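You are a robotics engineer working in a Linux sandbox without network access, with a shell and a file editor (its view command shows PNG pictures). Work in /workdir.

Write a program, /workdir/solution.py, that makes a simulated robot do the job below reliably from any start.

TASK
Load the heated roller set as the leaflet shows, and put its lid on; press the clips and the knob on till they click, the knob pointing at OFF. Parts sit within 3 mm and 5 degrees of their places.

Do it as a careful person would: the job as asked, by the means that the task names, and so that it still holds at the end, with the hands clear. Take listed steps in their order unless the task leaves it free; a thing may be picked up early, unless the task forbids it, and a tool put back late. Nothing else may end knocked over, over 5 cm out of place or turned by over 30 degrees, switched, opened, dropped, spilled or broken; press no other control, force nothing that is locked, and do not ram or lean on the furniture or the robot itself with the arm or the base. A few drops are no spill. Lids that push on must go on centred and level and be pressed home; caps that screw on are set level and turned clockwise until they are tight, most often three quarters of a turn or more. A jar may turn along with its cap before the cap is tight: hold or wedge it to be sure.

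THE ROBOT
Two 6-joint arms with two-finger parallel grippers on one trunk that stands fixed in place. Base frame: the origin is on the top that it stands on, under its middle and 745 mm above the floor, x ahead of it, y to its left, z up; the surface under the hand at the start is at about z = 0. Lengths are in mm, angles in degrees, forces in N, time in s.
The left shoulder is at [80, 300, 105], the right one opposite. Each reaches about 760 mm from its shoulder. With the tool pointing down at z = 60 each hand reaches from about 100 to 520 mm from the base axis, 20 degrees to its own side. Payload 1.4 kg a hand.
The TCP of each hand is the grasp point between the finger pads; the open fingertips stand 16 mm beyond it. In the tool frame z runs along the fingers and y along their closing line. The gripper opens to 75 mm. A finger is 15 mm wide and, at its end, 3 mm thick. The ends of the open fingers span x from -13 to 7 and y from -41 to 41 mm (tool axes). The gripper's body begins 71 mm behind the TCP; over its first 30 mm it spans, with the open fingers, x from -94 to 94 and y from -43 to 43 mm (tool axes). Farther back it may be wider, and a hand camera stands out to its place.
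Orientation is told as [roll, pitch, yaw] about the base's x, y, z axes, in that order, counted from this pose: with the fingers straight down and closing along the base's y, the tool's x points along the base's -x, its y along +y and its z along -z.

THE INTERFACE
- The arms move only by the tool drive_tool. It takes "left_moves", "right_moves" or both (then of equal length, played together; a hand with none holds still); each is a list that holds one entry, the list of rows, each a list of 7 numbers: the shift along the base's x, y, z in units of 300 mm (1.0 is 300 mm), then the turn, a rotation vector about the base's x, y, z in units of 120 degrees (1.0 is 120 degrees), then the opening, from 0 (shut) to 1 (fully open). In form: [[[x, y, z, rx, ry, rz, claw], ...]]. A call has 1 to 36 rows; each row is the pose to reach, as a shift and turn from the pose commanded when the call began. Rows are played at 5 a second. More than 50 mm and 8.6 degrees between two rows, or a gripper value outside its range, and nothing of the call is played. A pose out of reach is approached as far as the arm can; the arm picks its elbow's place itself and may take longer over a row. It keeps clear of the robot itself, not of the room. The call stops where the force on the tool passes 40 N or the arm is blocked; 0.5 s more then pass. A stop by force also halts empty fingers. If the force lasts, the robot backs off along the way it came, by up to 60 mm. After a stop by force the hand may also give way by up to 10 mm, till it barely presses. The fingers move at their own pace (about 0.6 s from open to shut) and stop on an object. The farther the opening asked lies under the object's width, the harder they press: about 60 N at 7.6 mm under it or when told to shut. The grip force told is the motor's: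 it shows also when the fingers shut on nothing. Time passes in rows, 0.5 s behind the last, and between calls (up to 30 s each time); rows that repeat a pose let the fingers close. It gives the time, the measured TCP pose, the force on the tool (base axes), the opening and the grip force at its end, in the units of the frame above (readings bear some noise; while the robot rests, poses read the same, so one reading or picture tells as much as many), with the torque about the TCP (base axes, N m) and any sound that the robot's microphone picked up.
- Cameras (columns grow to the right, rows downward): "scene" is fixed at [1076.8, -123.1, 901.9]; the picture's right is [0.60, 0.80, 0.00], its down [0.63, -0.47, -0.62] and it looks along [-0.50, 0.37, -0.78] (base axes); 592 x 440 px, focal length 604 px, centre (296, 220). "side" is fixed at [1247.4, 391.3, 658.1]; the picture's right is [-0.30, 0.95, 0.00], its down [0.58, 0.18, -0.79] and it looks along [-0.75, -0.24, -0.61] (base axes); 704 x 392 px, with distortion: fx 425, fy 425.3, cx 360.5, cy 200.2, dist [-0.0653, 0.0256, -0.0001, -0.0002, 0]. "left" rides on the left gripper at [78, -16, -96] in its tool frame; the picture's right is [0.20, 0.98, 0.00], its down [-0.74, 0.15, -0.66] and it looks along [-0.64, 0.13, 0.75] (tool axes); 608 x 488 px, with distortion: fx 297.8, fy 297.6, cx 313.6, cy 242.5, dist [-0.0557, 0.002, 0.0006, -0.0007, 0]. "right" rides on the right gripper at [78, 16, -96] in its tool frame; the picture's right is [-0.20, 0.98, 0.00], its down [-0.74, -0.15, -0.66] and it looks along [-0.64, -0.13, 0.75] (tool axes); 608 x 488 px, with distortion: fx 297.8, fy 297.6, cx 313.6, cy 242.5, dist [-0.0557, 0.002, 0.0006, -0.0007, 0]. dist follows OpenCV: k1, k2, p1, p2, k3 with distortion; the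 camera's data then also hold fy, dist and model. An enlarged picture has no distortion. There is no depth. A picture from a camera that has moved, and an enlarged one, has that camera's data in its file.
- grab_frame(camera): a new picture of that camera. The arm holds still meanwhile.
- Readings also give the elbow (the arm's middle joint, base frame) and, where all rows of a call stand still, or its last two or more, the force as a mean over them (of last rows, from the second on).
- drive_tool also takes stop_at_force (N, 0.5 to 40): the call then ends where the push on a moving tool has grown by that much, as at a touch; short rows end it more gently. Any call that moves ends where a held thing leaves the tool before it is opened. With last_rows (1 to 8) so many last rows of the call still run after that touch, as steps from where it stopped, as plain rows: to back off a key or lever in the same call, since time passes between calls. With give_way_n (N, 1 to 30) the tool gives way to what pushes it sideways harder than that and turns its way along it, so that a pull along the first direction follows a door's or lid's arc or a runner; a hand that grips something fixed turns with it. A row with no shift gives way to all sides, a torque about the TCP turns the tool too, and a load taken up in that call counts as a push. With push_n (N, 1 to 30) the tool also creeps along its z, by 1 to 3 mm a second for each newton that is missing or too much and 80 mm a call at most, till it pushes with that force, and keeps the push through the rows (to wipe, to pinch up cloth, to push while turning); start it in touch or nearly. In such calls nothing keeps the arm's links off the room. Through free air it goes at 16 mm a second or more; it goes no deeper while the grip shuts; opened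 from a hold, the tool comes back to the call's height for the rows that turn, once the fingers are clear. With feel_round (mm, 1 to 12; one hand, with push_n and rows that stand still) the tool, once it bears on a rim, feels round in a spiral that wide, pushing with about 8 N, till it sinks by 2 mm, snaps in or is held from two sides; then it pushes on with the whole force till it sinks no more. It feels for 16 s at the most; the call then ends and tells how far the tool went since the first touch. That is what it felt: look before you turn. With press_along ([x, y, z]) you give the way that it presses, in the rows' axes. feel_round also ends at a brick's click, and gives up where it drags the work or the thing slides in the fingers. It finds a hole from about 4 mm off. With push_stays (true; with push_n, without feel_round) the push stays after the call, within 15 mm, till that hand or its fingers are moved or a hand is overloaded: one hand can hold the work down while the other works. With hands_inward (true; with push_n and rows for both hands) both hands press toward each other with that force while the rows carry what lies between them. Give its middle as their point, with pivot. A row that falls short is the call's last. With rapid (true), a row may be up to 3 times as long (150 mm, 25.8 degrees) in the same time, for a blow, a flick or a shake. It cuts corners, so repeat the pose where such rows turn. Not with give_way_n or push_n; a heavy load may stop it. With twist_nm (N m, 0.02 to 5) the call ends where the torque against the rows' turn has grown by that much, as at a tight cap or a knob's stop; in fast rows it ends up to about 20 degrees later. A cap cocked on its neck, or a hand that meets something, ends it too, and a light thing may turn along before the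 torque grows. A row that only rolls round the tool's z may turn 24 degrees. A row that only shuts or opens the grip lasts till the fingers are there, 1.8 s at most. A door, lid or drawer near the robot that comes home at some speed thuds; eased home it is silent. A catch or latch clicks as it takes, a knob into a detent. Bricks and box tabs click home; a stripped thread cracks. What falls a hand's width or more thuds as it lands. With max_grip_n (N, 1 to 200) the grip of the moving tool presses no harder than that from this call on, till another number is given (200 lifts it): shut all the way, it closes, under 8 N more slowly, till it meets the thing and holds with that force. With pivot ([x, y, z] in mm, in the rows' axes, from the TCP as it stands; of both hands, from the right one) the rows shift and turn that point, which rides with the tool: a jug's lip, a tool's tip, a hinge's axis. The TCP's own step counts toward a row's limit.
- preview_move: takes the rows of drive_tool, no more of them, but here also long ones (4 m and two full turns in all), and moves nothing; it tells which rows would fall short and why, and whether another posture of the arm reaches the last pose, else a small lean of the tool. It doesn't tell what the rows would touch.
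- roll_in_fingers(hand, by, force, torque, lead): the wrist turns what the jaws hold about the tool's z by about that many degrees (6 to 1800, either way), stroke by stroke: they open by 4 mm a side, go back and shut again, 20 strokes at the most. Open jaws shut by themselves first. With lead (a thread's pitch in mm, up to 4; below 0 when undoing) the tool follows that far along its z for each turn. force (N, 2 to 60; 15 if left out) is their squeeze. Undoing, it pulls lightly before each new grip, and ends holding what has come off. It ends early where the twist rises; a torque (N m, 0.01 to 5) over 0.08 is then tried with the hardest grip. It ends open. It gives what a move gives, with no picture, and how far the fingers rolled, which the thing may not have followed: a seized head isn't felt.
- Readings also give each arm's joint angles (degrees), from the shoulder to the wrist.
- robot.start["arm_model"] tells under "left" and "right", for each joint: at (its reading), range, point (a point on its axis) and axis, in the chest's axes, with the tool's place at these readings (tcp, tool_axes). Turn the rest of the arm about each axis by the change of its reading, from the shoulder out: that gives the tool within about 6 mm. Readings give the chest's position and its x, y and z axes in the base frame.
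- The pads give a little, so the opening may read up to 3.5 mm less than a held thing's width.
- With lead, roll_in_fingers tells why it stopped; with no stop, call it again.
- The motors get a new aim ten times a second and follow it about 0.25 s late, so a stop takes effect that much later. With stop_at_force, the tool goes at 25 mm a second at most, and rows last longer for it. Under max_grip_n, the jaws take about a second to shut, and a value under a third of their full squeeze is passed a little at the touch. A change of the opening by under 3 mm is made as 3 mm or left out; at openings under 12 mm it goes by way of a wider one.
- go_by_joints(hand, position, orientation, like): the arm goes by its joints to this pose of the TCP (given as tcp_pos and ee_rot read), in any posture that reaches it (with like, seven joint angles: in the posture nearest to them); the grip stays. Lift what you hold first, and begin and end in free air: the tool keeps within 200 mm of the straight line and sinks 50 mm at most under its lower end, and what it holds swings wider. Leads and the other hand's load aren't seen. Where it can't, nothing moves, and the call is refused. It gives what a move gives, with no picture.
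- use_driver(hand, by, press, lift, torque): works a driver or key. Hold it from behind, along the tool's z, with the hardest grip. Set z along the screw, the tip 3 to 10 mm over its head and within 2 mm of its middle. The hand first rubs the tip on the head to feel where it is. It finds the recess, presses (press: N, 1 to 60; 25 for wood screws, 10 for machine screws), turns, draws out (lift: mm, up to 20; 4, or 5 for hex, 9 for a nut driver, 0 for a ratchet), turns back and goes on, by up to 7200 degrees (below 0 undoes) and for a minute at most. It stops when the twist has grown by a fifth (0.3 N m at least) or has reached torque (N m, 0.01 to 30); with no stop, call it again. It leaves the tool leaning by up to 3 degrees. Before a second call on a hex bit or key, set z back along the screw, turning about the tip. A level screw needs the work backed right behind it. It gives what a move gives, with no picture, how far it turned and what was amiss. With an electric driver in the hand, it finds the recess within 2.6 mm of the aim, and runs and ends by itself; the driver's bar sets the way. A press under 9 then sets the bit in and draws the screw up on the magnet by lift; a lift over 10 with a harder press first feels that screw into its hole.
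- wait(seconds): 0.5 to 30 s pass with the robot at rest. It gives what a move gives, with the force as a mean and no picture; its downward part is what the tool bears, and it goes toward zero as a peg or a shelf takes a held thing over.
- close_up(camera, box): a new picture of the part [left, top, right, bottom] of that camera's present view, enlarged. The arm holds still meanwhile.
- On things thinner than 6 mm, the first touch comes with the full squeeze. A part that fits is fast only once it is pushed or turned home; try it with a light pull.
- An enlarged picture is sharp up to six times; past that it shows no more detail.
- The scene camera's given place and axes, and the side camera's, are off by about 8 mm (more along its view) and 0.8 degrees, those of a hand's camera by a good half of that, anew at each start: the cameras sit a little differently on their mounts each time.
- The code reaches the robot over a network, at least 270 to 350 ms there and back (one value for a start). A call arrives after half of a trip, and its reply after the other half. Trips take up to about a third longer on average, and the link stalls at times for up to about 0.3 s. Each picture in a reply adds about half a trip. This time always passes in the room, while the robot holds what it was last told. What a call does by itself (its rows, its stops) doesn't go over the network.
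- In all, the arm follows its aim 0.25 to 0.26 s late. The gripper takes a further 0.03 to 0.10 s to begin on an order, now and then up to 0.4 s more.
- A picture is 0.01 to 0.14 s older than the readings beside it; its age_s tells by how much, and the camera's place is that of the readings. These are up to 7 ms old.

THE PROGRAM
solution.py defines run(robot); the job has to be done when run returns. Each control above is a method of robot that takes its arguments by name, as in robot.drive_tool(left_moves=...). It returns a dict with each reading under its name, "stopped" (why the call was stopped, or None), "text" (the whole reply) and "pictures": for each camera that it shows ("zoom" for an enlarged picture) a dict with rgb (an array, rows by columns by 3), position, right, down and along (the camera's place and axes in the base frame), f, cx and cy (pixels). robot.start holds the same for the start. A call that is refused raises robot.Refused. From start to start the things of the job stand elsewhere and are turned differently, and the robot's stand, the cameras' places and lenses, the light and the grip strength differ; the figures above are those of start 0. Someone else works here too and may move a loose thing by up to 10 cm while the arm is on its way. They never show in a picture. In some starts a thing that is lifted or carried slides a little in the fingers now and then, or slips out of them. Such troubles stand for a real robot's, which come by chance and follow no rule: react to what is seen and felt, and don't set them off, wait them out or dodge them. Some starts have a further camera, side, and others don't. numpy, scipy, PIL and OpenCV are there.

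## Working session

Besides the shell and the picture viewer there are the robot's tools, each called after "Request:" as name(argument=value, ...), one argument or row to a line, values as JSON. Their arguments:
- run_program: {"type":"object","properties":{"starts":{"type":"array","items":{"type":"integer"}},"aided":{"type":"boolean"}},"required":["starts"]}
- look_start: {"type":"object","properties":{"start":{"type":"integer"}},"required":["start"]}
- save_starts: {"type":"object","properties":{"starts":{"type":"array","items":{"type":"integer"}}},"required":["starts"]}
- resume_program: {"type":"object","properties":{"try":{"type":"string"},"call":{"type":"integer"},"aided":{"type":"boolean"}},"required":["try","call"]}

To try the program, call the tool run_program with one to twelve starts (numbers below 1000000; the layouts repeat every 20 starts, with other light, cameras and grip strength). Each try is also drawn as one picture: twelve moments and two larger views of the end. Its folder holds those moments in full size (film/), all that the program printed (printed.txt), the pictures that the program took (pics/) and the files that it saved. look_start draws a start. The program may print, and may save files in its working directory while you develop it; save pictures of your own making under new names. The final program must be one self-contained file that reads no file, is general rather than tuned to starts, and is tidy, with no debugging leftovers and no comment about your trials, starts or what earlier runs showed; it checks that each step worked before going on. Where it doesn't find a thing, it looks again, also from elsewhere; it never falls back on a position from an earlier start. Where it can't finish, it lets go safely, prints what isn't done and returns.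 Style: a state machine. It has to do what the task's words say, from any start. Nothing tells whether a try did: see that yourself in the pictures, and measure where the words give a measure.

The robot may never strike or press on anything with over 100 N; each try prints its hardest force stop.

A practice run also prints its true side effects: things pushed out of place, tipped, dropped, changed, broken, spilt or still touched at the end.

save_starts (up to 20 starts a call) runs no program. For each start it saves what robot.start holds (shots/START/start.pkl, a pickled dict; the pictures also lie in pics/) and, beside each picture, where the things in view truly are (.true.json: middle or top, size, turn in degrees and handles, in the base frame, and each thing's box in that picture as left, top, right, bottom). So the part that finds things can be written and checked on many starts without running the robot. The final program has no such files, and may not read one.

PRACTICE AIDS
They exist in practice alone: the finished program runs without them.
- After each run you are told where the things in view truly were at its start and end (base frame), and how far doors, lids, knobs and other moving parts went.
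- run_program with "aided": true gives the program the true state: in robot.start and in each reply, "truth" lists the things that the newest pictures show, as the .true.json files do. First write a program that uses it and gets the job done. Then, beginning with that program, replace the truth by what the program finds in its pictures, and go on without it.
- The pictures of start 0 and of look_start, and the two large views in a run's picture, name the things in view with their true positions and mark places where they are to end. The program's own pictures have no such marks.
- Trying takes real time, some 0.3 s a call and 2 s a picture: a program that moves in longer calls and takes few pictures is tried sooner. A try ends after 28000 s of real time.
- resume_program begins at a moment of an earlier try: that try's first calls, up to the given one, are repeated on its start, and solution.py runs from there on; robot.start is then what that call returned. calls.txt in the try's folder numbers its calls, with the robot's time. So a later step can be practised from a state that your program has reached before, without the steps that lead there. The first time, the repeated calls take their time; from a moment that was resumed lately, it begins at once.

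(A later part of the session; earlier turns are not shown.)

```bash
cd /workdir && ls src && wc -l src/* && md5sum solution.py final_036.py && cat src/p7_task.py
```

```text
p1_kin.py
p2_arm.py
p3_vision.py
p4_things.py
p5_calibration.py
p6_pilot.py
p7_task.py
   131 src/p1_kin.py
   133 src/p2_arm.py
   249 src/p3_vision.py
   443 src/p4_things.py
   203 src/p5_calibration.py
   297 src/p6_pilot.py
   815 src/p7_task.py
  2271 total
df3df1e96e55eae92decae605110ead5  solution.py
df3df1e96e55eae92decae605110ead5  final_036.py


class Job:
    """One part to be put on its seat, which is given in the heater's axes.

    On its way there it may be used for some strokes that draw the lid nearer.
    """

    def __init__(self, make, seat, strokes=0):
        self.make, self.seat, self.strokes = make, Pose(seat), strokes
        self.name = make().name
        self.effort = self.misses = 0


class Loader:
    """The state machine. Each state is a method that returns the next one.

    find_heater -> calibrate -> search, and then for each part:
    choose -> approach -> grasp -> carry -> align -> insert -> release -> (press ->) verify.
    A part that cannot go on as it is held goes from carry to set_down and back to choose.
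    The first roller goes from carry to hook and back, till the lid is in reach.
    The lid goes from choose by stretch to grasp, and ends in check_lid.
    From choose, pull_heater fetches a far heater nearer, and tell_ends and examine look how
    a roller or a clip has fallen. If the part cannot be taken, make_room picks something
    to set down elsewhere, or has push_heater move the heater off it.
    A state that is interrupted is followed by recover, or by find_heater if the heater is lost.
    """

    MAX_EFFORT, TROUBLE_EFFORT, ELBOW_ROOM = 160, 10, 105
    BENCH = range(120, 921, 40), range(-60, 341, 40), [MAT]
    # Where the camera looks for parts: x, y, heading, lean, distance.
    SPOTS = [(480, 280, -70, 10, 230), (630, 280, -55, 30, 230), (800, 180, -20, 32, 440),
             (320, 240, -70, 0, 230), (240, 240, -90, 0, 230), (240, 110, -90, 0, 230),
             (330, 110, -70, 0, 230), (450, 40, -40, 20, 230)]

    def __init__(self, robot):
        self.pilot = Pilot(robot)
        self.arm, self.hand, self.heater = self.pilot.arm, self.pilot.hand, self.pilot.heater
        self.things = self.pilot.things
        self.jobs = ([Job(partial(Roller, size), post) for size in range(3)
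                      for post in Heater.POSTS[size][::-1]]
                     + [Job(Clip, slot) for slot in Heater.SLOTS]
                     + [Job(Knob, Heater.SPINDLE), Job(Lid, Heater.LID_SEAT)])
        self.job.strokes = 6
        self.part = self.grasp_pose = None
        self.calibrated = False
        self.searches = self.spin = self.gap = 0
        self.pulls = 2

    @property
    def job(self):
        return self.jobs[0]

    @property
    def seat(self):
        return self.heater @ self.job.seat

    @property
    def offset(self):
        """Where the part is, from its seat."""
        return self.seat.local(self.part.place)

    @property
    def overreach(self):
        """By how much the seat lies farther out than the arm can put a part with ease."""
        return norm((self.seat.place - self.pilot.kin.base)[:2]) - 664

    def loose(self, name=None):
        return [thing for thing in self.things if isinstance(thing, Part) and not thing.carrier
                and name in (None, thing.name)]

    def run(self, state):
        while self.jobs and self.job.effort < self.MAX_EFFORT:
            self.job.effort += 1
            state = self.attempt(state)
        if self.pilot.held:
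            self.attempt(self.set_down)
        if self.pilot.held:
            self.attempt(self.put_down)
        self.attempt(self.withdraw)
        if self.jobs:
            print("Not done:", ", ".join(job.name for job in self.jobs))

    def attempt(self, state):
        try:
            return state()
        except (Interrupted, self.pilot.robot.Refused, ValueError, cv2.error) as trouble:
            print(f"{state.__name__}: {trouble}")
            for job in self.jobs[:1]:
                job.effort += self.TROUBLE_EFFORT
            lost = isinstance(trouble, HeaterLost) or not self.calibrated
            return self.find_heater if lost else self.recover

    # Finding things

    def find_heater(self):
        pilot, calibration = self.pilot, self.pilot.calibration
        seated = [thing.hold.place for thing in self.things if thing.carrier is self.heater]
        filled = [[int(any(norm(post - place) < 1 for place in seated)) for post in row]
                  for row in Heater.POSTS]
        for heading, reach in ((-20, 400), (-20, 340), (5, 400), (-45, 400), (-20, 460)):
            place = pilot.kin.base + turn(2, heading) @ [reach, 0, 240 if seated else 190]
            pilot.go(Pose(place, hand_axes(heading, 22)))
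            view, before = pilot.picture(), calibration.x.copy()
            score, calibration.x[calibration.HEATER] = find_heater(view, filled)
            pilot.place_view(view)
            if score > 0.15 and pilot.refit(view, 30):
                if self.heater not in self.things:
                    self.things.append(self.heater)
                return self.recover if self.calibrated else self.calibrate
            calibration.x = before
            pilot.place_view(view)
        raise HeaterLost("the heater is not to be seen")

    def calibrate(self):
        """Looks at the posts from all sides, which shows how hand and camera truly lie."""
        for x, heading, lean, distance in (
                (20, -40, 20, 260), (0, -85, 15, 240), (60, -30, 45, 280), (90, -10, 55, 230),
                (0, 10, 25, 250), (-30, 40, 15, 230), (-70, -10, 5, 230)):
            view = self.pilot.look_at(self.heater.world([x, 0, 50]), heading, lean, distance)
            self.mind_heater(view)
        self.calibrated = True
        return self.search

    def mind_heater(self, view):
        """Looks at the heater from above if a view should have shown it and did not."""
        if view.heater_due and not view.heater_seen:
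            self.check_heater()

    def check_heater(self):
        if not self.pilot.look_at(self.heater.world([10, 0, 50]), -22, 18, 260).heater_seen:
            raise HeaterLost("the heater is not where it was")

    def search(self):
        """Looks over the bench till it has seen all the parts that are still to go on.

        A lost lid stands tall, so the hand then keeps higher.
        """
        spots = self.SPOTS
        if self.part:
            spots = sorted(spots, key=lambda spot: norm(self.part.place[:2] - spot[:2]))
        swing, views = (0, 35, -30)[self.searches % 3], []
        nearest = 380 if self.job.make is Lid else 0
        self.searches += 1
        for x, y, heading, lean, distance in spots:
            view = self.pilot.look_at(np.array([x, y, 30]), heading + swing, lean + abs(swing) / 3,
                                      max(distance, nearest))
            views.append(view)
            self.review(view)
            for job in {job.name: job for job in self.missing()}.values():
                self.discover(view, job.make, *self.BENCH)
            self.mind_heater(view)
            if not self.missing():
                break
        fallen = ([partial(FallenRoller, size) for size in range(3)]
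                  + [partial(FallenClip, stance) for stance in FallenClip.STANCES])
        for view, make in product(views, fallen):
            if any(job.name == make().name for job in self.missing()):
                self.discover(view, make, *self.BENCH)
        if self.job.make is Lid and self.missing():
            x, y, z = self.seat.place
            view = self.pilot.look_at(self.seat.place + 60 * Z, swing - 20, 20, 330)
            self.discover(view, Lid, [x], [y], [z, z + Roller.HEIGHT])
        if not self.loose(self.job.name):
            raise Interrupted(f"no {self.job.name} was found")
        return self.choose

    def missing(self):
        return [job for job in self.jobs
                if len(self.loose(job.name)) < sum(other.name == job.name for other in self.jobs)]

    def discover(self, view, make, *grid):
        """Adds the parts of one kind that a view shows standing near the places of a grid."""
        probe, found, tiles = make(), [], np.array(list(product(*grid)))
        reach = np.minimum(probe.RANGE, 4 * (view.place[2] - tiles[:, 2] - probe.bounds[1, 2]))
        near = norm(tiles - view.place) < reach
        for tile in tiles[near & view.shows(tiles + probe.bounds.mean(0))]:
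            if probe.hunt(view, tile, 20, probe.CELL, probe.TURN_STEP) > 0.2:
                found.append((probe.refine(view), probe + 0))
        for _, pose in sorted(found, key=lambda item: -item[0]):
            part = make()
            part.move_to(pose)
            if all(thing.distances(part.world(part.skin)).min() > -3
                   for thing in self.things + [self.pilot.leaflet]):
                fitting, in_sight = part.fit([view], self.things, reach=0.75 * part.CELL)
                if fitting > 0.7 and in_sight > 0.6:
                    part.doubtful |= isinstance(part, Clip) and self.searches > 1
                    self.things.append(part)

    def locate(self, view, part):
        """Fits a loose part; tells whether it is there, or None if it is hidden."""
        before, standing = part + 0, part.axes[2, 2] > 0.99
        if standing:
            height = MAT if part.place[2] < MAT + 6 else part.place[2]
            part.move_to(Pose([*part.place[:2], height], turn(2, bearing(part.axes[:, 0]))))
        level = part + 0
        fitting, in_sight = part.fit([view], self.things)
        if standing and fitting < 0.85 and in_sight > 0.6:
            first = part + 0
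            part.move_to(level)
            part.refine(view)
            rival = part.fit([view], self.things)
            if rival[0] > max(fitting + 0.1, 0.68) and rival[1] > 0.6:
                return True
            part.move_to(first)
        if fitting > 0.55 and in_sight > 0.35:
            return True
        part.move_to(before)
        return False if in_sight > 0.7 and fitting < 0.35 else None

    def review(self, view):
        """Forgets the loose parts that are no longer where they were; tells whether all are."""
        gone = [part for part in self.loose() if norm(part.place - view.place) < part.RANGE - 90
                and self.locate(view, part) is False]
        for part in gone:
            self.things.remove(part)
        return not gone

    def forget(self, why):
        """Drops the part from what is known, so that it is searched for."""
        if self.part in self.things:
            self.things.remove(self.part)
        raise Interrupted(f"the {self.part.name} {why}")

    def confirm(self, view):
        """Makes sure that a view shows the part and its neighbours where they were."""
        if not self.review(view):
            raise Interrupted("things are not where they were")
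        if not self.locate(view, self.part):
            self.forget("is not where it was")

    def tell_ends(self):
        """Finds out which way a fallen roller lies: its top has a white dot, its foot a bore."""
        pilot, fallen = self.pilot, self.part
        outward = bearing(fallen.middle - pilot.kin.base)
        along = outward + wrap(bearing(fallen.axes[:, 2]) - outward, 180)
        marks = np.vstack([circle(0 * Z, radius, 8, ANY)[:, :3]
                           for radius in (1.5, fallen.radius - 2.5)])
        for heading, lean in product(along + np.array([0, 30, -30]), (15, 40)):
            self.confirm(pilot.look_at(fallen.middle, heading, lean, 190))
            view = pilot.picture(fallen.middle, 60)
            ends = [fallen, fallen @ Pose(fallen.HEIGHT * Z, turn(1, 180))]
            near, far = sorted(ends, key=lambda end: end.local(view.place)[2])
            eye, spots = near.local(view.place), near.world(marks)
            if -eye[2] > 0.3 * norm(eye) and fallen.in_sight(spots, view, self.things).all():
                whiteness = view.sample(view.rgb, view.pixels(spots)).min(-1)
                centre, face = np.median(whiteness.reshape(2, -1), 1)
                self.take_for(fallen.twin(), far if centre > 1.2 * face else near)
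                return self.choose
        return self.make_room

    def examine(self):
        """Looks at a clip from two sides to tell whether it stands, or else how it lies."""
        pilot, spot, views, rivals = self.pilot, np.r_[self.part.middle[:2], MAT], [], []
        others = [thing for thing in self.things if thing is not self.part]
        for side in (-50, 50):
            pilot.look_at(spot + 12 * Z, bearing(spot - pilot.kin.base) + side, 10, 190)
            views.append(pilot.picture(spot + 12 * Z, 50))
        for stance, view in product((Pose(), *FallenClip.STANCES), views):
            clip = FallenClip(stance)
            clip.hunt(view, spot, 20, clip.CELL, clip.TURN_STEP)
            clip.refine(view)
            for _ in range(2):
                fitting, in_sight = np.minimum([clip.fit([each], others) for each in views], 1).T
                rivals.append((fitting @ in_sight / (in_sight.sum() + 0.3), clip + 0))
                clip.swing(180)
        score, pose = max(rivals, key=lambda rival: rival[0])
        if score < 0.55:
            self.forget("is not to be made out")
        self.take_for(Clip(), pose)
        return self.choose

    def take_for(self, part, pose):
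        """Puts another description of the part in the place of the present one."""
        part.move_to(pose)
        self.things[self.things.index(self.part)] = self.part = part

    # Fetching a part

    def putting_scores(self, part):
        """How well each of a part's grasps does at the seat, in the best of its like turns."""
        grasps, spins, _ = part.grasps()
        if self.job.strokes:
            return 30 * (abs(grasps.axes[..., 2, 2] + np.cos(np.radians(30))) < 0.02)
        before = part + 0
        part.move_to(self.seat + -200 * Z)
        scores = self.pilot.rate((self.seat + part.DEPTHS[1] * Z) @ grasps,
                                 part.HOVER + 5 - part.DEPTHS[1], part.width + part.RELEASE)
        part.move_to(before)
        alike = (spins[0][:, None] - spins[0]) % part.SYMMETRY == 0
        return np.where(alike, scores[:, None], -100).max(-1)

    def best_grasp(self, part, putting, gap=16):
        """The score and pose of the best grasp among those with a putting score."""
        grasps, _, drawbacks = part.grasps()
        usable = putting > 0
        grasps = grasps[usable]
        rise = 110 if isinstance(part, Lid) and part.place[2] < Heater.DECK - 10 else 38
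        taking = self.pilot.rate(part @ grasps, rise, part.width + gap)
        if not (taking > 0).any():
            return 0, None
        eyes = (part @ grasps + 15 * Z).world(self.pilot.calibration.mount_place)
        hidden = np.any([shaded(other.local(eyes * 0 + part.middle), other.local(eyes),
                                other.solids, 6) for other in self.things if other is not part], 0)
< truncated lines 323-505 >
...=2.5, tries=3, height=0.7)
        way = stroke / norm(stroke)
        pilot.slide(pose + stroke, speed=6, push=1.6 * way - 0.9 * Z)
        lid.place = lid.place + stroke - 10 * way
        pilot.slide(self.hand + (5 * Z - 14 * way))
        pilot.rise(135)
        return self.carry

    def stretch(self):
        """Reaches for a far lid. If it is too far, the last roller comes off to hook it anew."""
        pilot = self.pilot
        lid = self.part = self.sight_lid()
        pose, lack = self.plan_pinch(lid)
        if lack > 50:
            roller = [thing for thing in self.things if isinstance(thing, Roller)][-1]
            self.jobs.insert(0, Job(roller.twin, roller.hold.place, 4))
            roller.attach(None)
            self.jobs[1].effort += 3 * self.TROUBLE_EFFORT
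            return self.choose
        self.arm.opening = lid.width + 16
        pilot.travel(pilot.calibration.solve(pose)[0] - 18 * SHOULDER + 38 * WRIST)
        self.confirm(pilot.look())
        pose, lack = self.plan_pinch(lid)
        if lack > 50:
            return self.stretch
        pilot.go(pose + 14 * Z)
        if pilot.settle(pose, Hand.TIP * Z, within=3, tries=6, height=0.8) > 6:
            raise Interrupted("the hand does not come to its place")
        return self.grasp

    # Carrying a part

    def grasp(self):
        pilot, part = self.pilot, self.part
        pilot.grip(0)
        if not part.width - part.GIVE < self.arm.width < part.width + 4:
            raise Interrupted(f"the fingers did not close on the {part.name}")
        part.squeeze(self.hand)
        self.arm.payload = part.weight
        pilot.slide(self.hand + 25 * Z)
        return self.carry

    def check_hold(self, view):
        """Measures how the part lies between the fingers, taking it as unmoved if that fits.

        The less of it is seen, the better any other pose has to fit.
        """
        part = self.part
        if self.arm.width < part.width - part.GIVE:
            raise Interrupted(f"the {part.name} slipped out")
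        if part.bounds[1, 2] < 40:
            view = self.pilot.picture(part.middle, 28)
        before, best, found = part + 0, 0, None
        near, far = [1.5, 0.7, 1.5, 0.6, 1.2, part.TWIST], [6, 1.5, 6, 1, 10, 3 * part.TWIST]
        for spread, reach, slid in ((near, 3, 0), (far, 10, 0), (far, 10, 9), (far, 10, 18)):
            part.move_to(before + -slid * Z)
            fitting, seen = part.fit([view], self.things, np.array(spread), self.hand.axes, reach)
            score = fitting if spread is near else fitting - 0.12 / np.clip(seen, 0.25, 0.8)
            if fitting > 0.55 and score > best:
                best, found = score, part + 0
            if best > 0.76:
                break
        part.move_to(found or before)
        part.attach(self.hand)
        if part.held_badly or not (found or isinstance(part, Lid)):
            raise Interrupted(f"the {part.name} is not between the fingers as it should be")

    def rests(self):
        """Where the part may be set down on the mat, away from any that has fallen over.

        A roller that is held flat rests on its side. The lid needs room to be lifted again,
        and may also rest across the rollers.
        """
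        part = self.part
        spots = np.array(list(product(range(215, 381, 20), range(50, 300, 33), range(0, 360, 20))))
        rests = Pose(spots * [1, 1, 0] + MAT * Z, turn(2, spots[:, 2]))
        for other in self.loose():
            if other.lies:
                rests = rests[norm(rests.place - other.middle) > self.ELBOW_ROOM + 10]
        flat = isinstance(part, Roller) and abs(part.hold.axes[2, 2]) < 0.45
        if flat or isinstance(part, FallenRoller):
            return rests @ part.on_its_side @ Pose(axes=turn(2, -bearing(part.hold.axes[2])))
        if not isinstance(part, Lid):
            return rests @ part.stance
        skins = rests.world(part.skin[:, None])
        rests = rests[(self.pilot.leaflet.distances(skins).min(0) > 38)
                      & (skins[..., 1].max(0) < max(self.BENCH[1]))]
        top = self.heater @ Pose([Heater.LID_SEAT + [0, -6, Roller.HEIGHT]] * 2, turn(2, [90, -90]))
        return Pose(np.r_[rests.place, top.place], np.r_[rests.axes, top.axes])

    def retaking(self, twin, rest, putting):
        """The score of the best grasp that a twin of the held part would allow on a rest."""
        twin.move_to(rest)
        self.things.append(twin)
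        score = self.best_grasp(twin, putting)[0]
        self.things.remove(twin)
        return score

    def set_down(self):
        """Puts the part down to take it anew, if it can in a way that brings it to its seat."""
        pilot, part, rests = self.pilot, self.part, self.rests()
        poses = rests @ part.hold.inverse() + 20 * Z
        q = pilot.calibration.solve(poses)[0]
        easy = (q[:, 0] < 58) & (q[:, 2] < 146) & (abs(q[:, 4] - 90) < 58)
        scores = np.zeros(len(q))
        scores[easy] = pilot.rate(poses[easy] + -6 * Z, 30, part.width + 16, loaded=True)
        twin = part.twin()
        direct, order = self.putting_scores(twin), np.argsort(-scores)[:(scores > 0).sum()]
        for putting in (direct, np.ones_like(direct)):
            retakes = ((self.retaking(twin, rests[i], putting), i) for i in order)
            choices = list(islice(((score + scores[i], i) for score, i in retakes if score), 15))
            for _, i in sorted(choices, reverse=True):
                if pilot.route(q[i]):
                    return self.lower(rests[i])
        raise Interrupted(f"there is no room to set the {part.name} down")

    def lower(self, rest):
        pilot, part = self.pilot, self.part
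        pose = rest @ part.hold.inverse()
        pilot.go(pose + 20 * Z)
        pilot.settle(pose + 10 * Z, part.hold.place, 2, 2, part.LEVER)
        pilot.slide(pose + -1 * Z, speed=6)
        self.let_go(16)
        part.move_to(Pose([*part.place[:2], rest.place[2]], rest.axes))
        pilot.rise(part.clear_level)
        self.review(pilot.look_at(part.middle, bearing(part.place - pilot.kin.base), 0, 280))
        return self.choose

    def let_go(self, gap):
        if self.arm.payload:
            self.arm.payload = 0.0
            self.pilot.drive([self.arm.q])
        self.part.attach(None)
        self.pilot.grip(self.arm.width + gap + 1.5)

    # Putting it on

    def tool_for(self, height, spin_by=None):
        """The tool pose that holds the part upright at a height over its seat.

        After each miss it lies a little farther aside, on a spiral.
        """
        axes = turn(2, self.spin if spin_by is None else spin_by)
        aside = 1.1 * np.sqrt(self.job.misses % 9) * turn(2, 137.5 * self.job.misses) @ X
        return self.seat @ Pose(aside + height * Z, axes) @ self.part.hold.inverse()

    def settle_at(self, height, within, tries):
        part = self.part
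        return self.pilot.settle(self.tool_for(height), part.hold.place, within, tries, part.LEVER)

    def carry(self):
        pilot, part = self.pilot, self.part
        if part.held_badly or part.name != self.job.name:
            return self.set_down
        if self.job.strokes:
            return self.hook
        spins = np.arange(0, 360, part.SYMMETRY)
        scores = pilot.rate(self.tool_for(part.DEPTHS[1], spins), part.HOVER - part.DEPTHS[1],
                            part.width + part.RELEASE)
        if scores.max() < 0:
            return self.set_down
        self.spin = spins[scores.argmax()]
        if isinstance(part, Lid):
            over = pilot.calibration.solve(self.tool_for(part.HOVER))[0]
            return self.align if pilot.route(over) else self.set_down
        over = self.tool_for(part.HOVER + 16)
        back = over.axes[:, 2] * [1, 1, 0]
        pilot.go(over + -100 * back * norm(back))
        view = pilot.look()
        self.check_hold(view)
        self.mind_heater(view)
        return self.align

    def align(self):
        pilot, part = self.pilot, self.part
        pilot.go(self.tool_for(part.HOVER))
        self.check_hold(pilot.look())
        for height in part.STOPS:
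            self.settle_at(self.offset[2] - 4, 2, 2)
            pilot.slide(self.tool_for(height))
            if self.offset[2] > height + 9:
                return self.release
            self.check_hold(pilot.look())
        if self.settle_at(part.ENTRY + 3.5, 0.45 + 0.45 * part.LEVER, 7) > 2 + 2 * part.LEVER:
            raise Interrupted("the hand does not come to its place")
        return self.insert

    def insert(self):
        pilot, part = self.pilot, self.part
        self.arm.clicked = False
        heights = np.arange(part.DEPTHS[0], part.DEPTHS[1] + 1, 2.0)
        roomy = pilot.rate(self.tool_for(0) + heights[:, None] * Z, 0, part.width + part.RELEASE)
        self.settle_at(part.ENTRY - 5, 0, 1)
        pilot.slide(self.tool_for(min(heights[roomy > 0], default=heights[-1])), speed=8)
        pilot.calibration.doubt_heater(0.3)
        if isinstance(part, Lid):
            return self.release
        if self.offset[2] > part.ENGAGED or norm(self.offset[:2]) > 9:
            self.job.misses += 1
            pilot.slide(self.hand + (part.HOVER - self.offset[2]) * Z)
            if self.job.misses % 3 == 0:
                self.check_heater()
                return self.carry
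            return self.align
        if isinstance(part, Knob):
            self.push_home(self.hand + (1 - self.offset[2]) * Z)
        return self.release

    def push_home(self, pose):
        """Presses toward a pose, harder and harder and rocking at last, till it clicks."""
        for force, rock in ((12, 0), (22, 0), (31, 0), (38, 0), (38, 2), (38, -2), (43, 0)):
            q = self.pilot.calibration.solve(pose @ Pose(axes=turn(1, rock)))[0]
            if self.arm.clicked or self.arm.follow([q], -force * Z):
                break
        self.pilot.drive([self.arm.q])

    def release(self):
        part, level = self.part, self.part.clear_level
        self.let_go(part.RELEASE)
        if isinstance(part, Lid):
            self.pilot.rise(level)
            return self.check_lid
        part.move_to(self.seat)
        part.attach(self.heater)
        self.pilot.rise(max(level, part.clear_level))
        return self.press if part.CLICKS and not self.arm.clicked else self.verify

    def press(self):
        """Takes the part anew, with the hand as upright as reach allows, and presses it home."""
        pilot, part = self.pilot, self.part
        grips = Pose([part.PRESS] * 4, hand_axes(0, np.array([13, 16, 19, 22])))
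        elbows = pilot.calibration.solve(self.seat @ grips + 22 * Z)[0][:, 2]
        grip = grips[np.minimum(elbows, 34).argmax()]
        self.arm.opening = part.width + 6
        pilot.go(self.seat @ grip + 22 * Z)
        pilot.look()
        if not self.is_seated(pilot.picture(part.middle, 35), 6):
            return self.verify
        pose = self.seat @ grip
        pilot.settle(pose + 15 * Z, within=0.9, tries=3)
        pilot.slide(pose, speed=6)
        if self.hand.place[2] > pose.place[2] + 7:
            raise Interrupted(f"a finger landed on the {part.name}")
        pilot.grip(0)
        if abs(self.arm.width - part.width) > 5:
            raise Interrupted(f"the fingers did not close on the {part.name}")
        self.push_home(pose)
        if not self.arm.clicked:
            raise Interrupted(f"the {part.name} did not click")
        return self.release

    def is_seated(self, view, within=4):
        """Whether a view shows the part on its seat, give or take some mm."""
        part = self.part
        part.move_to(self.seat)
        fitting, in_sight = part.fit([view], self.things, np.array([1.5, 1.5, 4, 1.5, 1.5, 3]))
        swing = norm(spin_of(self.seat.axes.T @ part.axes))
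        return fitting > 0.55 and in_sight > 0.3 and abs(self.offset).max() < within and swing < 8

    def verify(self):
        """Looks whether the part sits on its seat; one that sits askew is taken anew."""
        pilot, part, views = self.pilot, self.part, []
        for heading in (None, -50, 10, -20):
            pilot.sync()
            view = pilot.look() if heading is None else pilot.look_at(part.middle, heading, 20, 180)
            views.append(pilot.picture(part.middle, 28) if isinstance(part, Knob) else view)
            if self.is_seated(views[-1], 4 if self.arm.clicked or not part.CLICKS else 6):
                return self.press if part.CLICKS and not self.arm.clicked else self.next_job
        part.attach(None)
        for rise in np.arange(0, part.ENTRY + 10, 10):
            part.move_to(self.seat + rise * Z)
            fitting, in_sight = part.fit(views[1:], self.things, np.array([5, 5, 6, 10, 10, 10]),
                                         reach=10)
            if fitting > 0.7 and in_sight > 0.8:
                return self.choose
        self.forget("is not on its seat")

    def check_lid(self):
        """Measures from two sides how the lid sits; unless it sits well it is taken anew."""
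        pilot, lid = self.pilot, self.part
        views = [pilot.look_at(self.seat.place + 50 * Z, heading, 15, 300) for heading in (-70, 20)]
        for view in views:
            self.locate(view, lid)
        fitting, _ = lid.fit(views, self.things, np.array([4, 4, 4, 2, 2, 3]))
        if fitting < 0.55:
            self.forget("is not where it was let go")
        if self.offset[2] > 2.2 or lid.axes[2, 2] < np.cos(np.radians(1.5)):
            return self.choose
        lid.move_to(Pose([*lid.place[:2], Heater.DECK], turn(2, bearing(lid.axes[:, 0]))))
        lid.fit(views, self.things, np.array([3, 3, 0.5, 0.15, 0.15, 2]))
        if norm(self.offset[:2]) > (2 if self.job.effort < self.MAX_EFFORT / 2 else 2.8):
            return self.choose
        return self.next_job

    def next_job(self):
        self.jobs.pop(0)
        self.part = None
        return self.choose

    # Troubles and the end

    def recover(self):
        pilot, part = self.pilot, self.part
        if pilot.held and self.arm.width > part.width - part.GIVE:
            pilot.rise(130)
            return self.carry
        if pilot.held and isinstance(part, Roller) and norm(self.offset[:2]) < 5:
            part.move_to(self.seat)
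            part.attach(self.heater)
        elif pilot.held:
            self.things.remove(part)
        self.arm.payload = 0.0
        pilot.grip(max(self.arm.opening, self.arm.width + 6))
        pilot.rise(135)
        return self.verify if part in self.things and part.carrier else self.search

    def put_down(self):
        self.pilot.sink()
        self.let_go(16)

    def withdraw(self):
        self.pilot.grip(max(self.arm.opening, self.arm.width + 6))
        self.pilot.rise(170)
        self.pilot.go(Pose(self.pilot.kin.base + [300, 0, 220], hand_axes(-10, 15)))


def run(robot):
    loader = Loader(robot)
    loader.run(loader.find_heater)
```

```bash
cd /workdir && cat src/p2_arm.py src/p6_pilot.py
```

```text
class Interrupted(Exception):
    """A step did not go as planned; the state machine decides what comes next."""


class HeaterLost(Interrupted):
    """The heater is not where it was."""


class Arm:
    """Drives the soft joints, adding to each aim what friction will take off it.

    All joint angles here are readings, not true angles.
    """

    STIFFNESS = np.radians([80, 80, 80, 10, 10, 10])
    FRICTION = np.array([[0.6, 0.25, 0.05, 1.0, 1.1, 0.8], [0.6, 0.75, 0.5, 1.0, 1.1, 0.8]])
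    FRICTION_PER_LOAD = np.array([0, 0.13, 0.15, 0.2, 0.2, 0.2])
    SCATTER = np.array([0.07, 0.2, 0.35, 0.25, 0.12, 0.13])
    LAG_ROWS = np.array([0.3, 0.3, 0.3, 0.7, 0.7, 0.7])
    MAX_OPENING = 75.0

    def __init__(self, robot):
        self.robot = robot
        self.kin = Kinematics(robot.start)
        self.friction = self.FRICTION.copy()
        self.opening, self.payload = self.MAX_OPENING, 0.0
        self.clicked = False
        self.read(robot.start)
        self.aim = self.q
        self.aim_known = False

    def read(self, reply):
        self.width = reply["left_gripper_width"]
        self.force = np.array(reply["left_contact_force"])
        self.reply = reply
        self.clicked |= any(word in str(reply.get("heard")) for word in ("snap", "click"))
        rough = np.array(reply["left_joint angles"])[self.kin.USED]
        self.q = self.sharpen(rough, reply["left_tcp_pos"], self.kin.pose(rough)[1], 1.0)

    def sharpen(self, q, place, axes, trust):
        """Joint angles near q that fit a reported tool pose."""
        for _ in range(2):
            now, now_axes = self.kin.pose(q)
            scale = np.repeat([0.3, 1 / trust], 3)
            jacobian = self.kin.jacobian(q) * scale[:, None]
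            miss = np.r_[place - now, spin_of(axes @ now_axes.T)] * scale
            q = q + np.linalg.solve(jacobian.T @ jacobian + 0.3 * np.eye(6), jacobian.T @ miss)
        return q

    def strides(self, path, shift):
        """The length of each step of a joint path in rows that shift the tool so far at most."""
        places, axes = self.kin.pose(path)
        swings = norm(spin_of(axes[1:] @ np.swapaxes(axes[:-1], 1, 2)))
        return np.maximum(norm(np.diff(places, axis=0)) / shift, swings / 7.2)

    def send(self, aims):
        """Plays joint aims as rows; returns why the arm was stopped, if it was."""
        rows = [self.aim]
        for aim in np.clip(aims, *self.kin.limits.T):
            parts = int(10.6 * self.strides(np.linspace(rows[-1], aim, 13), 42).max()) + 1
            rows += list(np.linspace(rows[-1], aim, parts + 1)[1:])
        for first in range(1, len(rows), 36):
            chunk = np.array(rows[first:first + 36])
            origin, origin_axes = self.kin.pose(self.aim)
            places, axes = self.kin.pose(chunk)
            table = np.c_[(places - origin) / 300, spin_of(axes @ origin_axes.T) / 120,
                          np.full(len(chunk), min(self.opening / self.MAX_OPENING, 1))]
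            self.read(self.robot.drive_tool(left_moves=[table.tolist()]))
            self.aim = chunk[-1]
            if self.reply["stopped"] or "out of reach" in self.reply["text"]:
                self.aim, self.aim_known = self.q, False
                return self.reply["stopped"] or "a pose was out of reach"
        return None

    def anchor(self, q):
        """Goes to q by an absolute order, after which the aim is known again."""
        place, axes = self.kin.pose(q)
        angles = Rotation.from_matrix(axes @ turn(1, 180)).as_euler("xyz", degrees=True)
        self.read(self.robot.go_by_joints(hand="left", position=place.tolist(),
                                          orientation=angles.tolist()))
        self.aim, self.aim_known = q, True

    def load(self):
        """The torque that the arm's weight and the motors leave on each joint's friction."""
        return self.kin.weight(self.q) - self.STIFFNESS * (self.aim - self.q)

    def offsets(self, q, ways, push):
        """What to add to the aim for joints to slide their ways (0: to rest) and to push."""
        grown = self.FRICTION_PER_LOAD * abs(self.kin.weight(q))
        rising, falling = self.friction[0] + grown, self.friction[1] + grown
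        points, lines, place, _ = self.kin.chain(q)
        torque = np.cross(lines, place[..., None, :] - points) @ (push + self.payload * Z) / 1000
        return (rising - falling) / 2 + ways * (rising + falling) / 2 + torque / self.STIFFNESS

    def follow(self, path, push=0 * Z, learn=False):
        """Follows joint angles, one row each, and comes to rest with the joints unstrained.

        In free air it may learn from how far each joint fell short.
        """
        path = np.vstack([self.q, path])
        steps = np.diff(path, axis=0)
        way, run, ways = np.zeros(6), np.zeros(6), []
        for step in steps:
            run = np.where(step * run > 0, run + step, step)
            way = np.where(abs(run) > 0.05, np.sign(run), way)
            ways.append(way)
        leads = self.LAG_ROWS * (steps[1:] + steps[:-1]) / 2
        rows = np.vstack([path[0], path[1:-1] + leads, [path[-1]] * 4])
        ways = np.array([ways[0], *ways, way, way, 0 * way])
        stopped = self.send(rows + self.offsets(rows, ways, push))
        if learn and not stopped:
            joints = np.flatnonzero(abs(run) > (0.05 if len(steps) == 1 else 1))
            short = np.clip((path[-1] - self.q) * way, -0.6, 0.6)
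            stuck = (self.q - path[0]) * way < 0.04
            gain = np.where(stuck, 1, 0.35 if len(steps) == 1 else 0.15)
            self.friction[(way[joints] < 0).astype(int), joints] += (gain * short)[joints]
            self.friction = np.clip(self.friction, self.FRICTION - 0.7, self.FRICTION + 0.9)
        return stopped

    def paced(self, path, speed, ease=False):
        """Resamples a dense joint path into rows, at a tool speed in mm a row."""
        total = np.r_[0, np.cumsum(self.strides(path, speed) + 1e-6)]
        shares = np.ones(int(np.ceil(total[-1] + ease)))
        if ease:
            shares[-2:] = [0.65, 0.3][-len(shares):]
        marks = np.cumsum(shares) / shares.sum() * total[-1]
        return np.stack([np.interp(marks, total, joint) for joint in path.T], -1)

    def grip(self, opening):
        self.opening = float(np.clip(opening, 0, self.MAX_OPENING))
        self.send([self.aim])


class Hand(Pose):
    """The gripper's shape in tool axes, and its true pose."""

    # Sections through a finger: z, least x, greatest x, thickness.
    FINGER = np.array([[16, -5, 5, 3], [11, -9, 6, 4], [6, -13, 6.5, 5.2], [-4, -22, 8, 7.7],
                       [-15, -31, 9.5, 10.5], [-28, -41, 11, 14], [-42, -52, 13, 17.5],
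                       [-62, -90, 16, 23]])
    TIP = 16.0
    LENS, CAMERA = np.array([-0.64, 0.13, 0.75]), np.array([86, -17.5, -105])

    def finger(self, opening, side):
        return np.array([[[x, side * (opening / 2 + y), z] for y in (0, thickness)
                          for x in np.linspace(least, most, 4)]
                         for z, least, most, thickness in self.FINGER])

    def outlines(self, opening):
        """Convex bodies that hide the scene from the hand's camera."""
        fingers = [self.finger(opening, side) for side in (-1, 1)]
        body = np.array(list(product((-90, 18), (-62, 62), (-60, -90))))
        pieces = [finger[span] for finger in fingers for span in (slice(0, 4), slice(3, 8))]
        return [self.world(piece.reshape(-1, 3)) for piece in pieces + [body]]

    def spheres(self, opening):
        """Middles, radii, and how much a millimetre of room counts at each."""
        fingers = np.concatenate([self.finger(opening, side) for side in (-1, 1)], 1)
        body = product(np.linspace(-90, 12, 5), np.linspace(-40, 40, 5), (-70, -100))
        cube = np.array(list(product((-11, 0, 11), repeat=3))) @ turn(1, -40).T
        stalk = np.linspace([-5, 0, -125], self.CAMERA, 7)
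        groups = [(fingers[:5].reshape(-1, 3), 0, 4), (fingers[5:].reshape(-1, 3), 0, 1),
                  (list(body), 4, 1), (self.CAMERA + cube, 4, 1), (stalk, 7, 1),
                  ([[-44, 0, -125]], 32, 1), ([[-44, 0, -166]], 36, 1)]
        return np.array([[*middle, radius, worth] for middles, radius, worth in groups
                         for middle in middles])


class Pilot:
    """Moves the hand among the things in true poses, and looks at them."""

    ROOM_WANTED = 15.0
    JOINT_SETS = np.array(list(product((0, 1), repeat=6)))

    def __init__(self, robot):
        self.robot, self.arm, self.hand, self.heater = robot, Arm(robot), Hand(), Heater()
        self.kin = self.arm.kin
        self.calibration = Calibration(self.kin, robot.start, self.heater)
        self.bench = Thing([box((-500, 1500), (-900, 900), (-100, MAT)),
                            box((-200, 75), (-300, 300), (0, 110)), cylinder(0, 0, 55, (0, 900)),
                            cylinder(*self.kin.base[:2], 76, (0, 150))])
        self.leaflet = Thing([box((-185, 260), (-400, -120), (0, 110)),
                              box((-185, 260), (-400, -160), (110, 350))])
        self.leaflet.attach(self.heater)
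        self.things = []
        self.sync()

    @property
    def held(self):
        return [thing for thing in self.things if thing.carrier is self.hand]

    def sync(self):
        """Brings the hand and all that is carried up to date."""
        self.hand.move_to(self.calibration.tool(self.arm.q, self.arm.load()))
        for thing in self.things + [self.leaflet]:
            if thing.carrier:
                thing.move_to(thing.carrier @ thing.hold)

    def picture(self, point=None, half=0):
        """The whole view of the hand's camera, or so many mm round a point, enlarged."""
        lens = self.robot.start["pictures"]["left"]
        size = np.array(lens["rgb"].shape[1::-1])
        middle = span = size / 2
        if half:
            x, y, depth = self.calibration.camera(self.hand).local(point)
            span = span * np.clip(lens["f"] * half / depth / span[1], 0.2, 1)
            middle = np.array([lens["cx"], lens["cy"]]) + lens["f"] * np.array([x, y]) / depth
            middle = np.clip(middle, span, size - span)
        frame = np.r_[middle - span, middle + span].astype(int).tolist()
        picture = self.robot.close_up(camera="left", box=frame)["pictures"]["zoom"]
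        self.arm.q = self.arm.sharpen(self.arm.q, *self.calibration.reported_tool(picture), 0.05)
        view = View(picture, self.arm.q, self.arm.load(), self.arm.width)
        self.calibration.travel(view.q)
        self.place_view(view)
        return view

    def place_view(self, view):
        self.calibration.place_view(view)
        self.sync()
        view.mask(self.hand.outlines(view.width))

    def look(self):
        """Takes a picture and, where it shows the heater, corrects the calibration by it."""
        view, calibration = self.picture(), self.calibration
        view.heater_due = len(landmarks(self.heater, view, self.things)[0]) > 70
        view.heater_seen = calibration.update(view, self.things, widest=8)
        if view.heater_due and not view.heater_seen:
            view.heater_seen = self.refit(view, 4, farthest=10)
        self.place_view(view)
        return view

    def refit(self, view, doubt, farthest=np.inf):
        """Fits the heater anew, as if it might have shifted by some mm; tells whether it fits."""
        calibration = self.calibration
        state, cov, before = calibration.x.copy(), calibration.cov.copy(), self.heater.place
        calibration.doubt_heater(doubt)
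        fits = calibration.update(view, self.things, align_colours(calibration, view, self.things))
        fits = fits and norm(self.heater.place - before) < farthest
        if not fits:
            calibration.x, calibration.cov = state, cov
        self.place_view(view)
        return fits

    def shape(self, q, opening, loaded):
        """The spheres of the hand, the forearm and, if loaded, what is held, at joint angles."""
        spheres = self.hand.spheres(opening)
        for thing in self.held if loaded else []:
            skin = thing.hold.world(thing.skin)
            spheres = np.vstack([spheres, np.c_[skin, np.tile([0, 1.5], (len(skin), 1))]])
        tool = self.calibration.tool(q)
        middles = tool.place[:, None] + spheres[:, :3] @ np.swapaxes(tool.axes, 1, 2)
        joints, lines = self.kin.chain(q)[:2]
        motor = joints[:, 4:5] + 45 * lines[:, 4:5]
        forearm = np.linspace(joints[:, 3], joints[:, 2], 4, axis=1)
        return (np.concatenate([middles, motor, forearm], 1),
                np.r_[spheres[:, 3], 34, 42, 36, 36, 45], np.r_[spheres[:, 4], np.ones(5)])

    def room(self, q, opening=None, loaded=True, without=()):
        """How far the hand keeps from everything at each row of joint angles, 30 at the most."""
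        opening = self.arm.width if opening is None else opening
        middles, radii, worth = self.shape(q, opening, loaded)
        shoulder, elbow = np.moveaxis(self.kin.chain(q)[0][:, None, 1:3], 2, 0)
        along = ((middles - shoulder) * (elbow - shoulder)).sum(-1) / self.kin.links[0] ** 2
        gaps = norm(middles - shoulder - np.clip(along, 0, 1)[..., None] * (elbow - shoulder)) - 35
        gaps[:, -4:] = 80
        for thing in [self.bench, self.leaflet] + self.things:
            if thing.carrier is not self.hand and thing not in without:
                local = thing.local(middles)
                outside = np.maximum(thing.bounds[0] - local, local - thing.bounds[1]).max(-1)
                near = outside < radii + 30 / worth
                gaps[near] = np.minimum(gaps[near], distances(local[near], thing.solids))
        return np.minimum(((gaps - radii) * worth).min(1), 30)

    def ease(self, q):
        """How comfortable postures are: nothing for a straight wrist and a bent elbow."""
        return -(0.05 * abs(q[..., 4] - 90) + 0.03 * abs(q[..., 5])
                 + 0.5 * np.maximum(0, 48 - q[..., 2]))

    def rate(self, poses, rise, opening, loaded=False):
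        """Scores poses that the hand comes down to from a rise above; below 0 is no good."""
        (low, short), (high, high_short) = (self.calibration.solve(poses + up * Z)
                                            for up in (0, rise))
        fine = (np.maximum(short, high_short) < 0.1) & (np.minimum(low, high)[..., 2] > 34)
        scores = np.full(fine.shape, -100.0)
        if fine.any():
            room = np.minimum(*(self.room(q[fine], opening, loaded) for q in (low, high)))
            comfort = np.minimum(self.ease(low[fine]), self.ease(high[fine]))
            scores[fine] = np.where(room > 4, np.minimum(room, 22) + 30 + comfort, room - 5)
        return scores

    def drive(self, rows, push=0 * Z, learn=False):
        stopped = self.arm.follow(rows, push, learn)
        self.sync()
        if stopped:
            raise Interrupted(f"the arm was stopped: {stopped}")

    def raised(self, q, level):
        """A path up from q, till the hand and what it holds are above a level.

        It is straight, though the hand tilts where the wrist bends no farther. Where that
        is out of reach, the arm rises by its shoulder.
        """
        middles, radii, _ = self.shape(q[None], self.arm.width, True)
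        rises = np.linspace(0, max(0, level - (middles[0, :, 2] - radii).min()), 8)[:, None]
        line = self.calibration.tool(q) + rises * Z
        tilted = self.calibration.tool(self.calibration.solve(line)[0]).axes
        path = self.calibration.solve(Pose(line.place, tilted))[0]
        return path if path[-1, 2] > 26 else q - rises / 10 * SHOULDER

    def rise(self, level, speed=14):
        self.drive(self.arm.paced(self.raised(self.arm.q, level), speed))

    def is_clear(self, path):
        """Whether a path has the room wanted, or gains it quickly from its ends."""
        room = self.room(path)
        gone = np.r_[0, np.cumsum(norm(np.diff(self.kin.pose(path)[0], axis=0)))]
        wanted = np.minimum(np.minimum(room[0] + 0.4 * gone, room[-1] + 0.4 * (gone[-1] - gone)),
                            self.ROOM_WANTED)
        return (room > wanted - 1).all()

    def route(self, goal):
        """The rows of a clear way to joint angles: up as far as needed, across, and down.

        With a load the soft arm dips as it starts, so it goes higher and more slowly.
        """
        levels, pace = ((165, 135, 95, 0), 0.45) if self.arm.payload else ((0, 65, 95, 135, 175), 1)
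        ends = self.kin.pose(np.array([self.arm.q, goal]))[1]
        halfway = Rotation.from_matrix(ends).mean().as_matrix()
        homes = self.calibration.solve(Pose(self.kin.base + [[270, -90, 250], [310, -70, 250]],
                                            [halfway, hand_axes(-13, 35)]))[0]
        for detour, level in product(([], [homes[0]], [homes[1]]), levels):
            up, down = self.raised(self.arm.q, level), self.raised(goal, level)[::-1]
            stops = [up[-1], *detour, down[0]]
            across = np.vstack([np.linspace(a, b, int(abs(b - a).max() / 3) + 3)
                                for a, b in zip(stops, stops[1:])])
            upright = all(self.room(leg).min() > min(self.room(leg[[end]])[0], 5) - 2
                          for leg, end in ((up, 0), (down, -1)))
            if upright and self.is_clear(across):
                return [self.arm.paced(leg, pace * speed, ease=True)
                        for leg, speed in ((up, 25), (across, 40), (down, 22))
                        if abs(leg[-1] - leg[0]).max() > 0.3] + [goal]
        return None

    def travel(self, goal):
        if not self.arm.aim_known:
            self.rise(135)
            self.arm.anchor(self.arm.q)
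        rows = self.route(goal)
        if rows is None:
            raise Interrupted("there is no clear way")
        self.drive(np.vstack(rows), learn=not self.arm.payload)

    def go(self, pose):
        self.travel(self.calibration.solve(pose)[0])

    def slide(self, pose, speed=12, push=0 * Z):
        """Goes straight to a pose."""
        now, shares = self.calibration.tool(self.arm.q), np.linspace(0, 1, 8)[:, None]
        swings = Rotation.from_rotvec(shares * spin_of(pose.axes @ now.axes.T), degrees=True)
        line = Pose(now.place + shares * (pose.place - now.place), swings.as_matrix() @ now.axes)
        self.drive(self.arm.paced(self.calibration.solve(line)[0], speed, ease=True), push)

    def settle(self, pose, point=0 * Z, within=0.6, tries=5, lever=0.35, height=0.35):
        """Brings a point on the tool to its place for a pose, by as few joints as will do.

        Gives by how much it is still off.
        """
        care = np.array([1, 1, height, 0.35, 0.35, lever])

        def miss(now):
            return care * np.r_[pose.world(point) - now.world(point),
                                spin_of(pose.axes @ now.axes.T)]

        for used in range(tries + 1):
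            off = norm(miss(self.hand)[[0, 1, 2, 5]])
            if off < within * (1 + 0.15 * used) or used == tries:
                return off
            now = self.calibration.tool(self.arm.q)
            true = self.arm.q + self.calibration.joint_error(self.kin.weight(self.arm.q))
            moves = care[:, None] * self.kin.jacobian(true, now.world(point))
            moves = moves * self.JOINT_SETS[:, None]
            back = np.swapaxes(moves, 1, 2)
            steps = np.linalg.solve(back @ moves + 0.1 * np.eye(6), back @ miss(now)[:, None])
            scatter = norm(norm(back) * self.arm.SCATTER)
            costs = (norm(miss(now) - (moves @ steps)[..., 0]) ** 2 + 0.3 * scatter ** 2
                     + 0.1 * norm(steps[..., 0]) ** 2)
            self.drive([self.arm.q + steps[costs[1:].argmin() + 1, :, 0]], learn=tries > 1)

    def drag(self, shift):
        """Draws what the fingers hold over the bench, pulling as hard as it takes."""
        start, way, force = self.hand + 0, shift / norm(shift), 9.0
        for _ in range(16):
            gone = (self.hand.place - start.place) @ way
            step = min(10, norm(shift) - gone)
            if step < 2.5 or force > 26:
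                break
            self.slide(start + (gone + step) * way, speed=4, push=force * way)
            force += 0.3 * (gone + step - (self.hand.place - start.place) @ way)
        self.drive([self.arm.q])

    def sink(self):
        """Goes down till what is held rests on something."""
        start = self.hand + 0
        for depth in range(10, int(start.place[2]), 10):
            self.slide(start + -depth * Z, speed=6)
            if self.hand.place[2] > start.place[2] - depth + 7:
                break

    def grip(self, opening):
        self.arm.grip(opening)
        self.sync()

    def look_at(self, target, heading, lean, distance=230):
        """Looks at a point, as nearly from a heading, lean and distance as reach and room allow."""
        changes = np.array(list(product(range(-60, 61, 15), range(-24, 41, 8), (-40, 0, 40, 90))))
        axes = hand_axes(heading + changes[:, 0], lean + changes[:, 1])
        sight = turn(1, 20) @ self.hand.LENS
        spots = self.calibration.mount_place + (distance + changes[:, 2:]) * sight
        q, short = self.calibration.solve(Pose(target - (axes @ spots[..., None])[..., 0], axes))
        costs = norm(changes / [20, 8, 45]) + np.maximum(34 - q[:, 2], 0) / 5
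        order = [i for i in np.argsort(costs) if short[i] < 0.1]
        for first in range(0, len(order), 30):
            batch = q[order[first:first + 30]]
            roomy = batch[self.room(batch) > 22]
            if len(roomy):
                self.travel(roomy[0])
                break
        return self.look()
```

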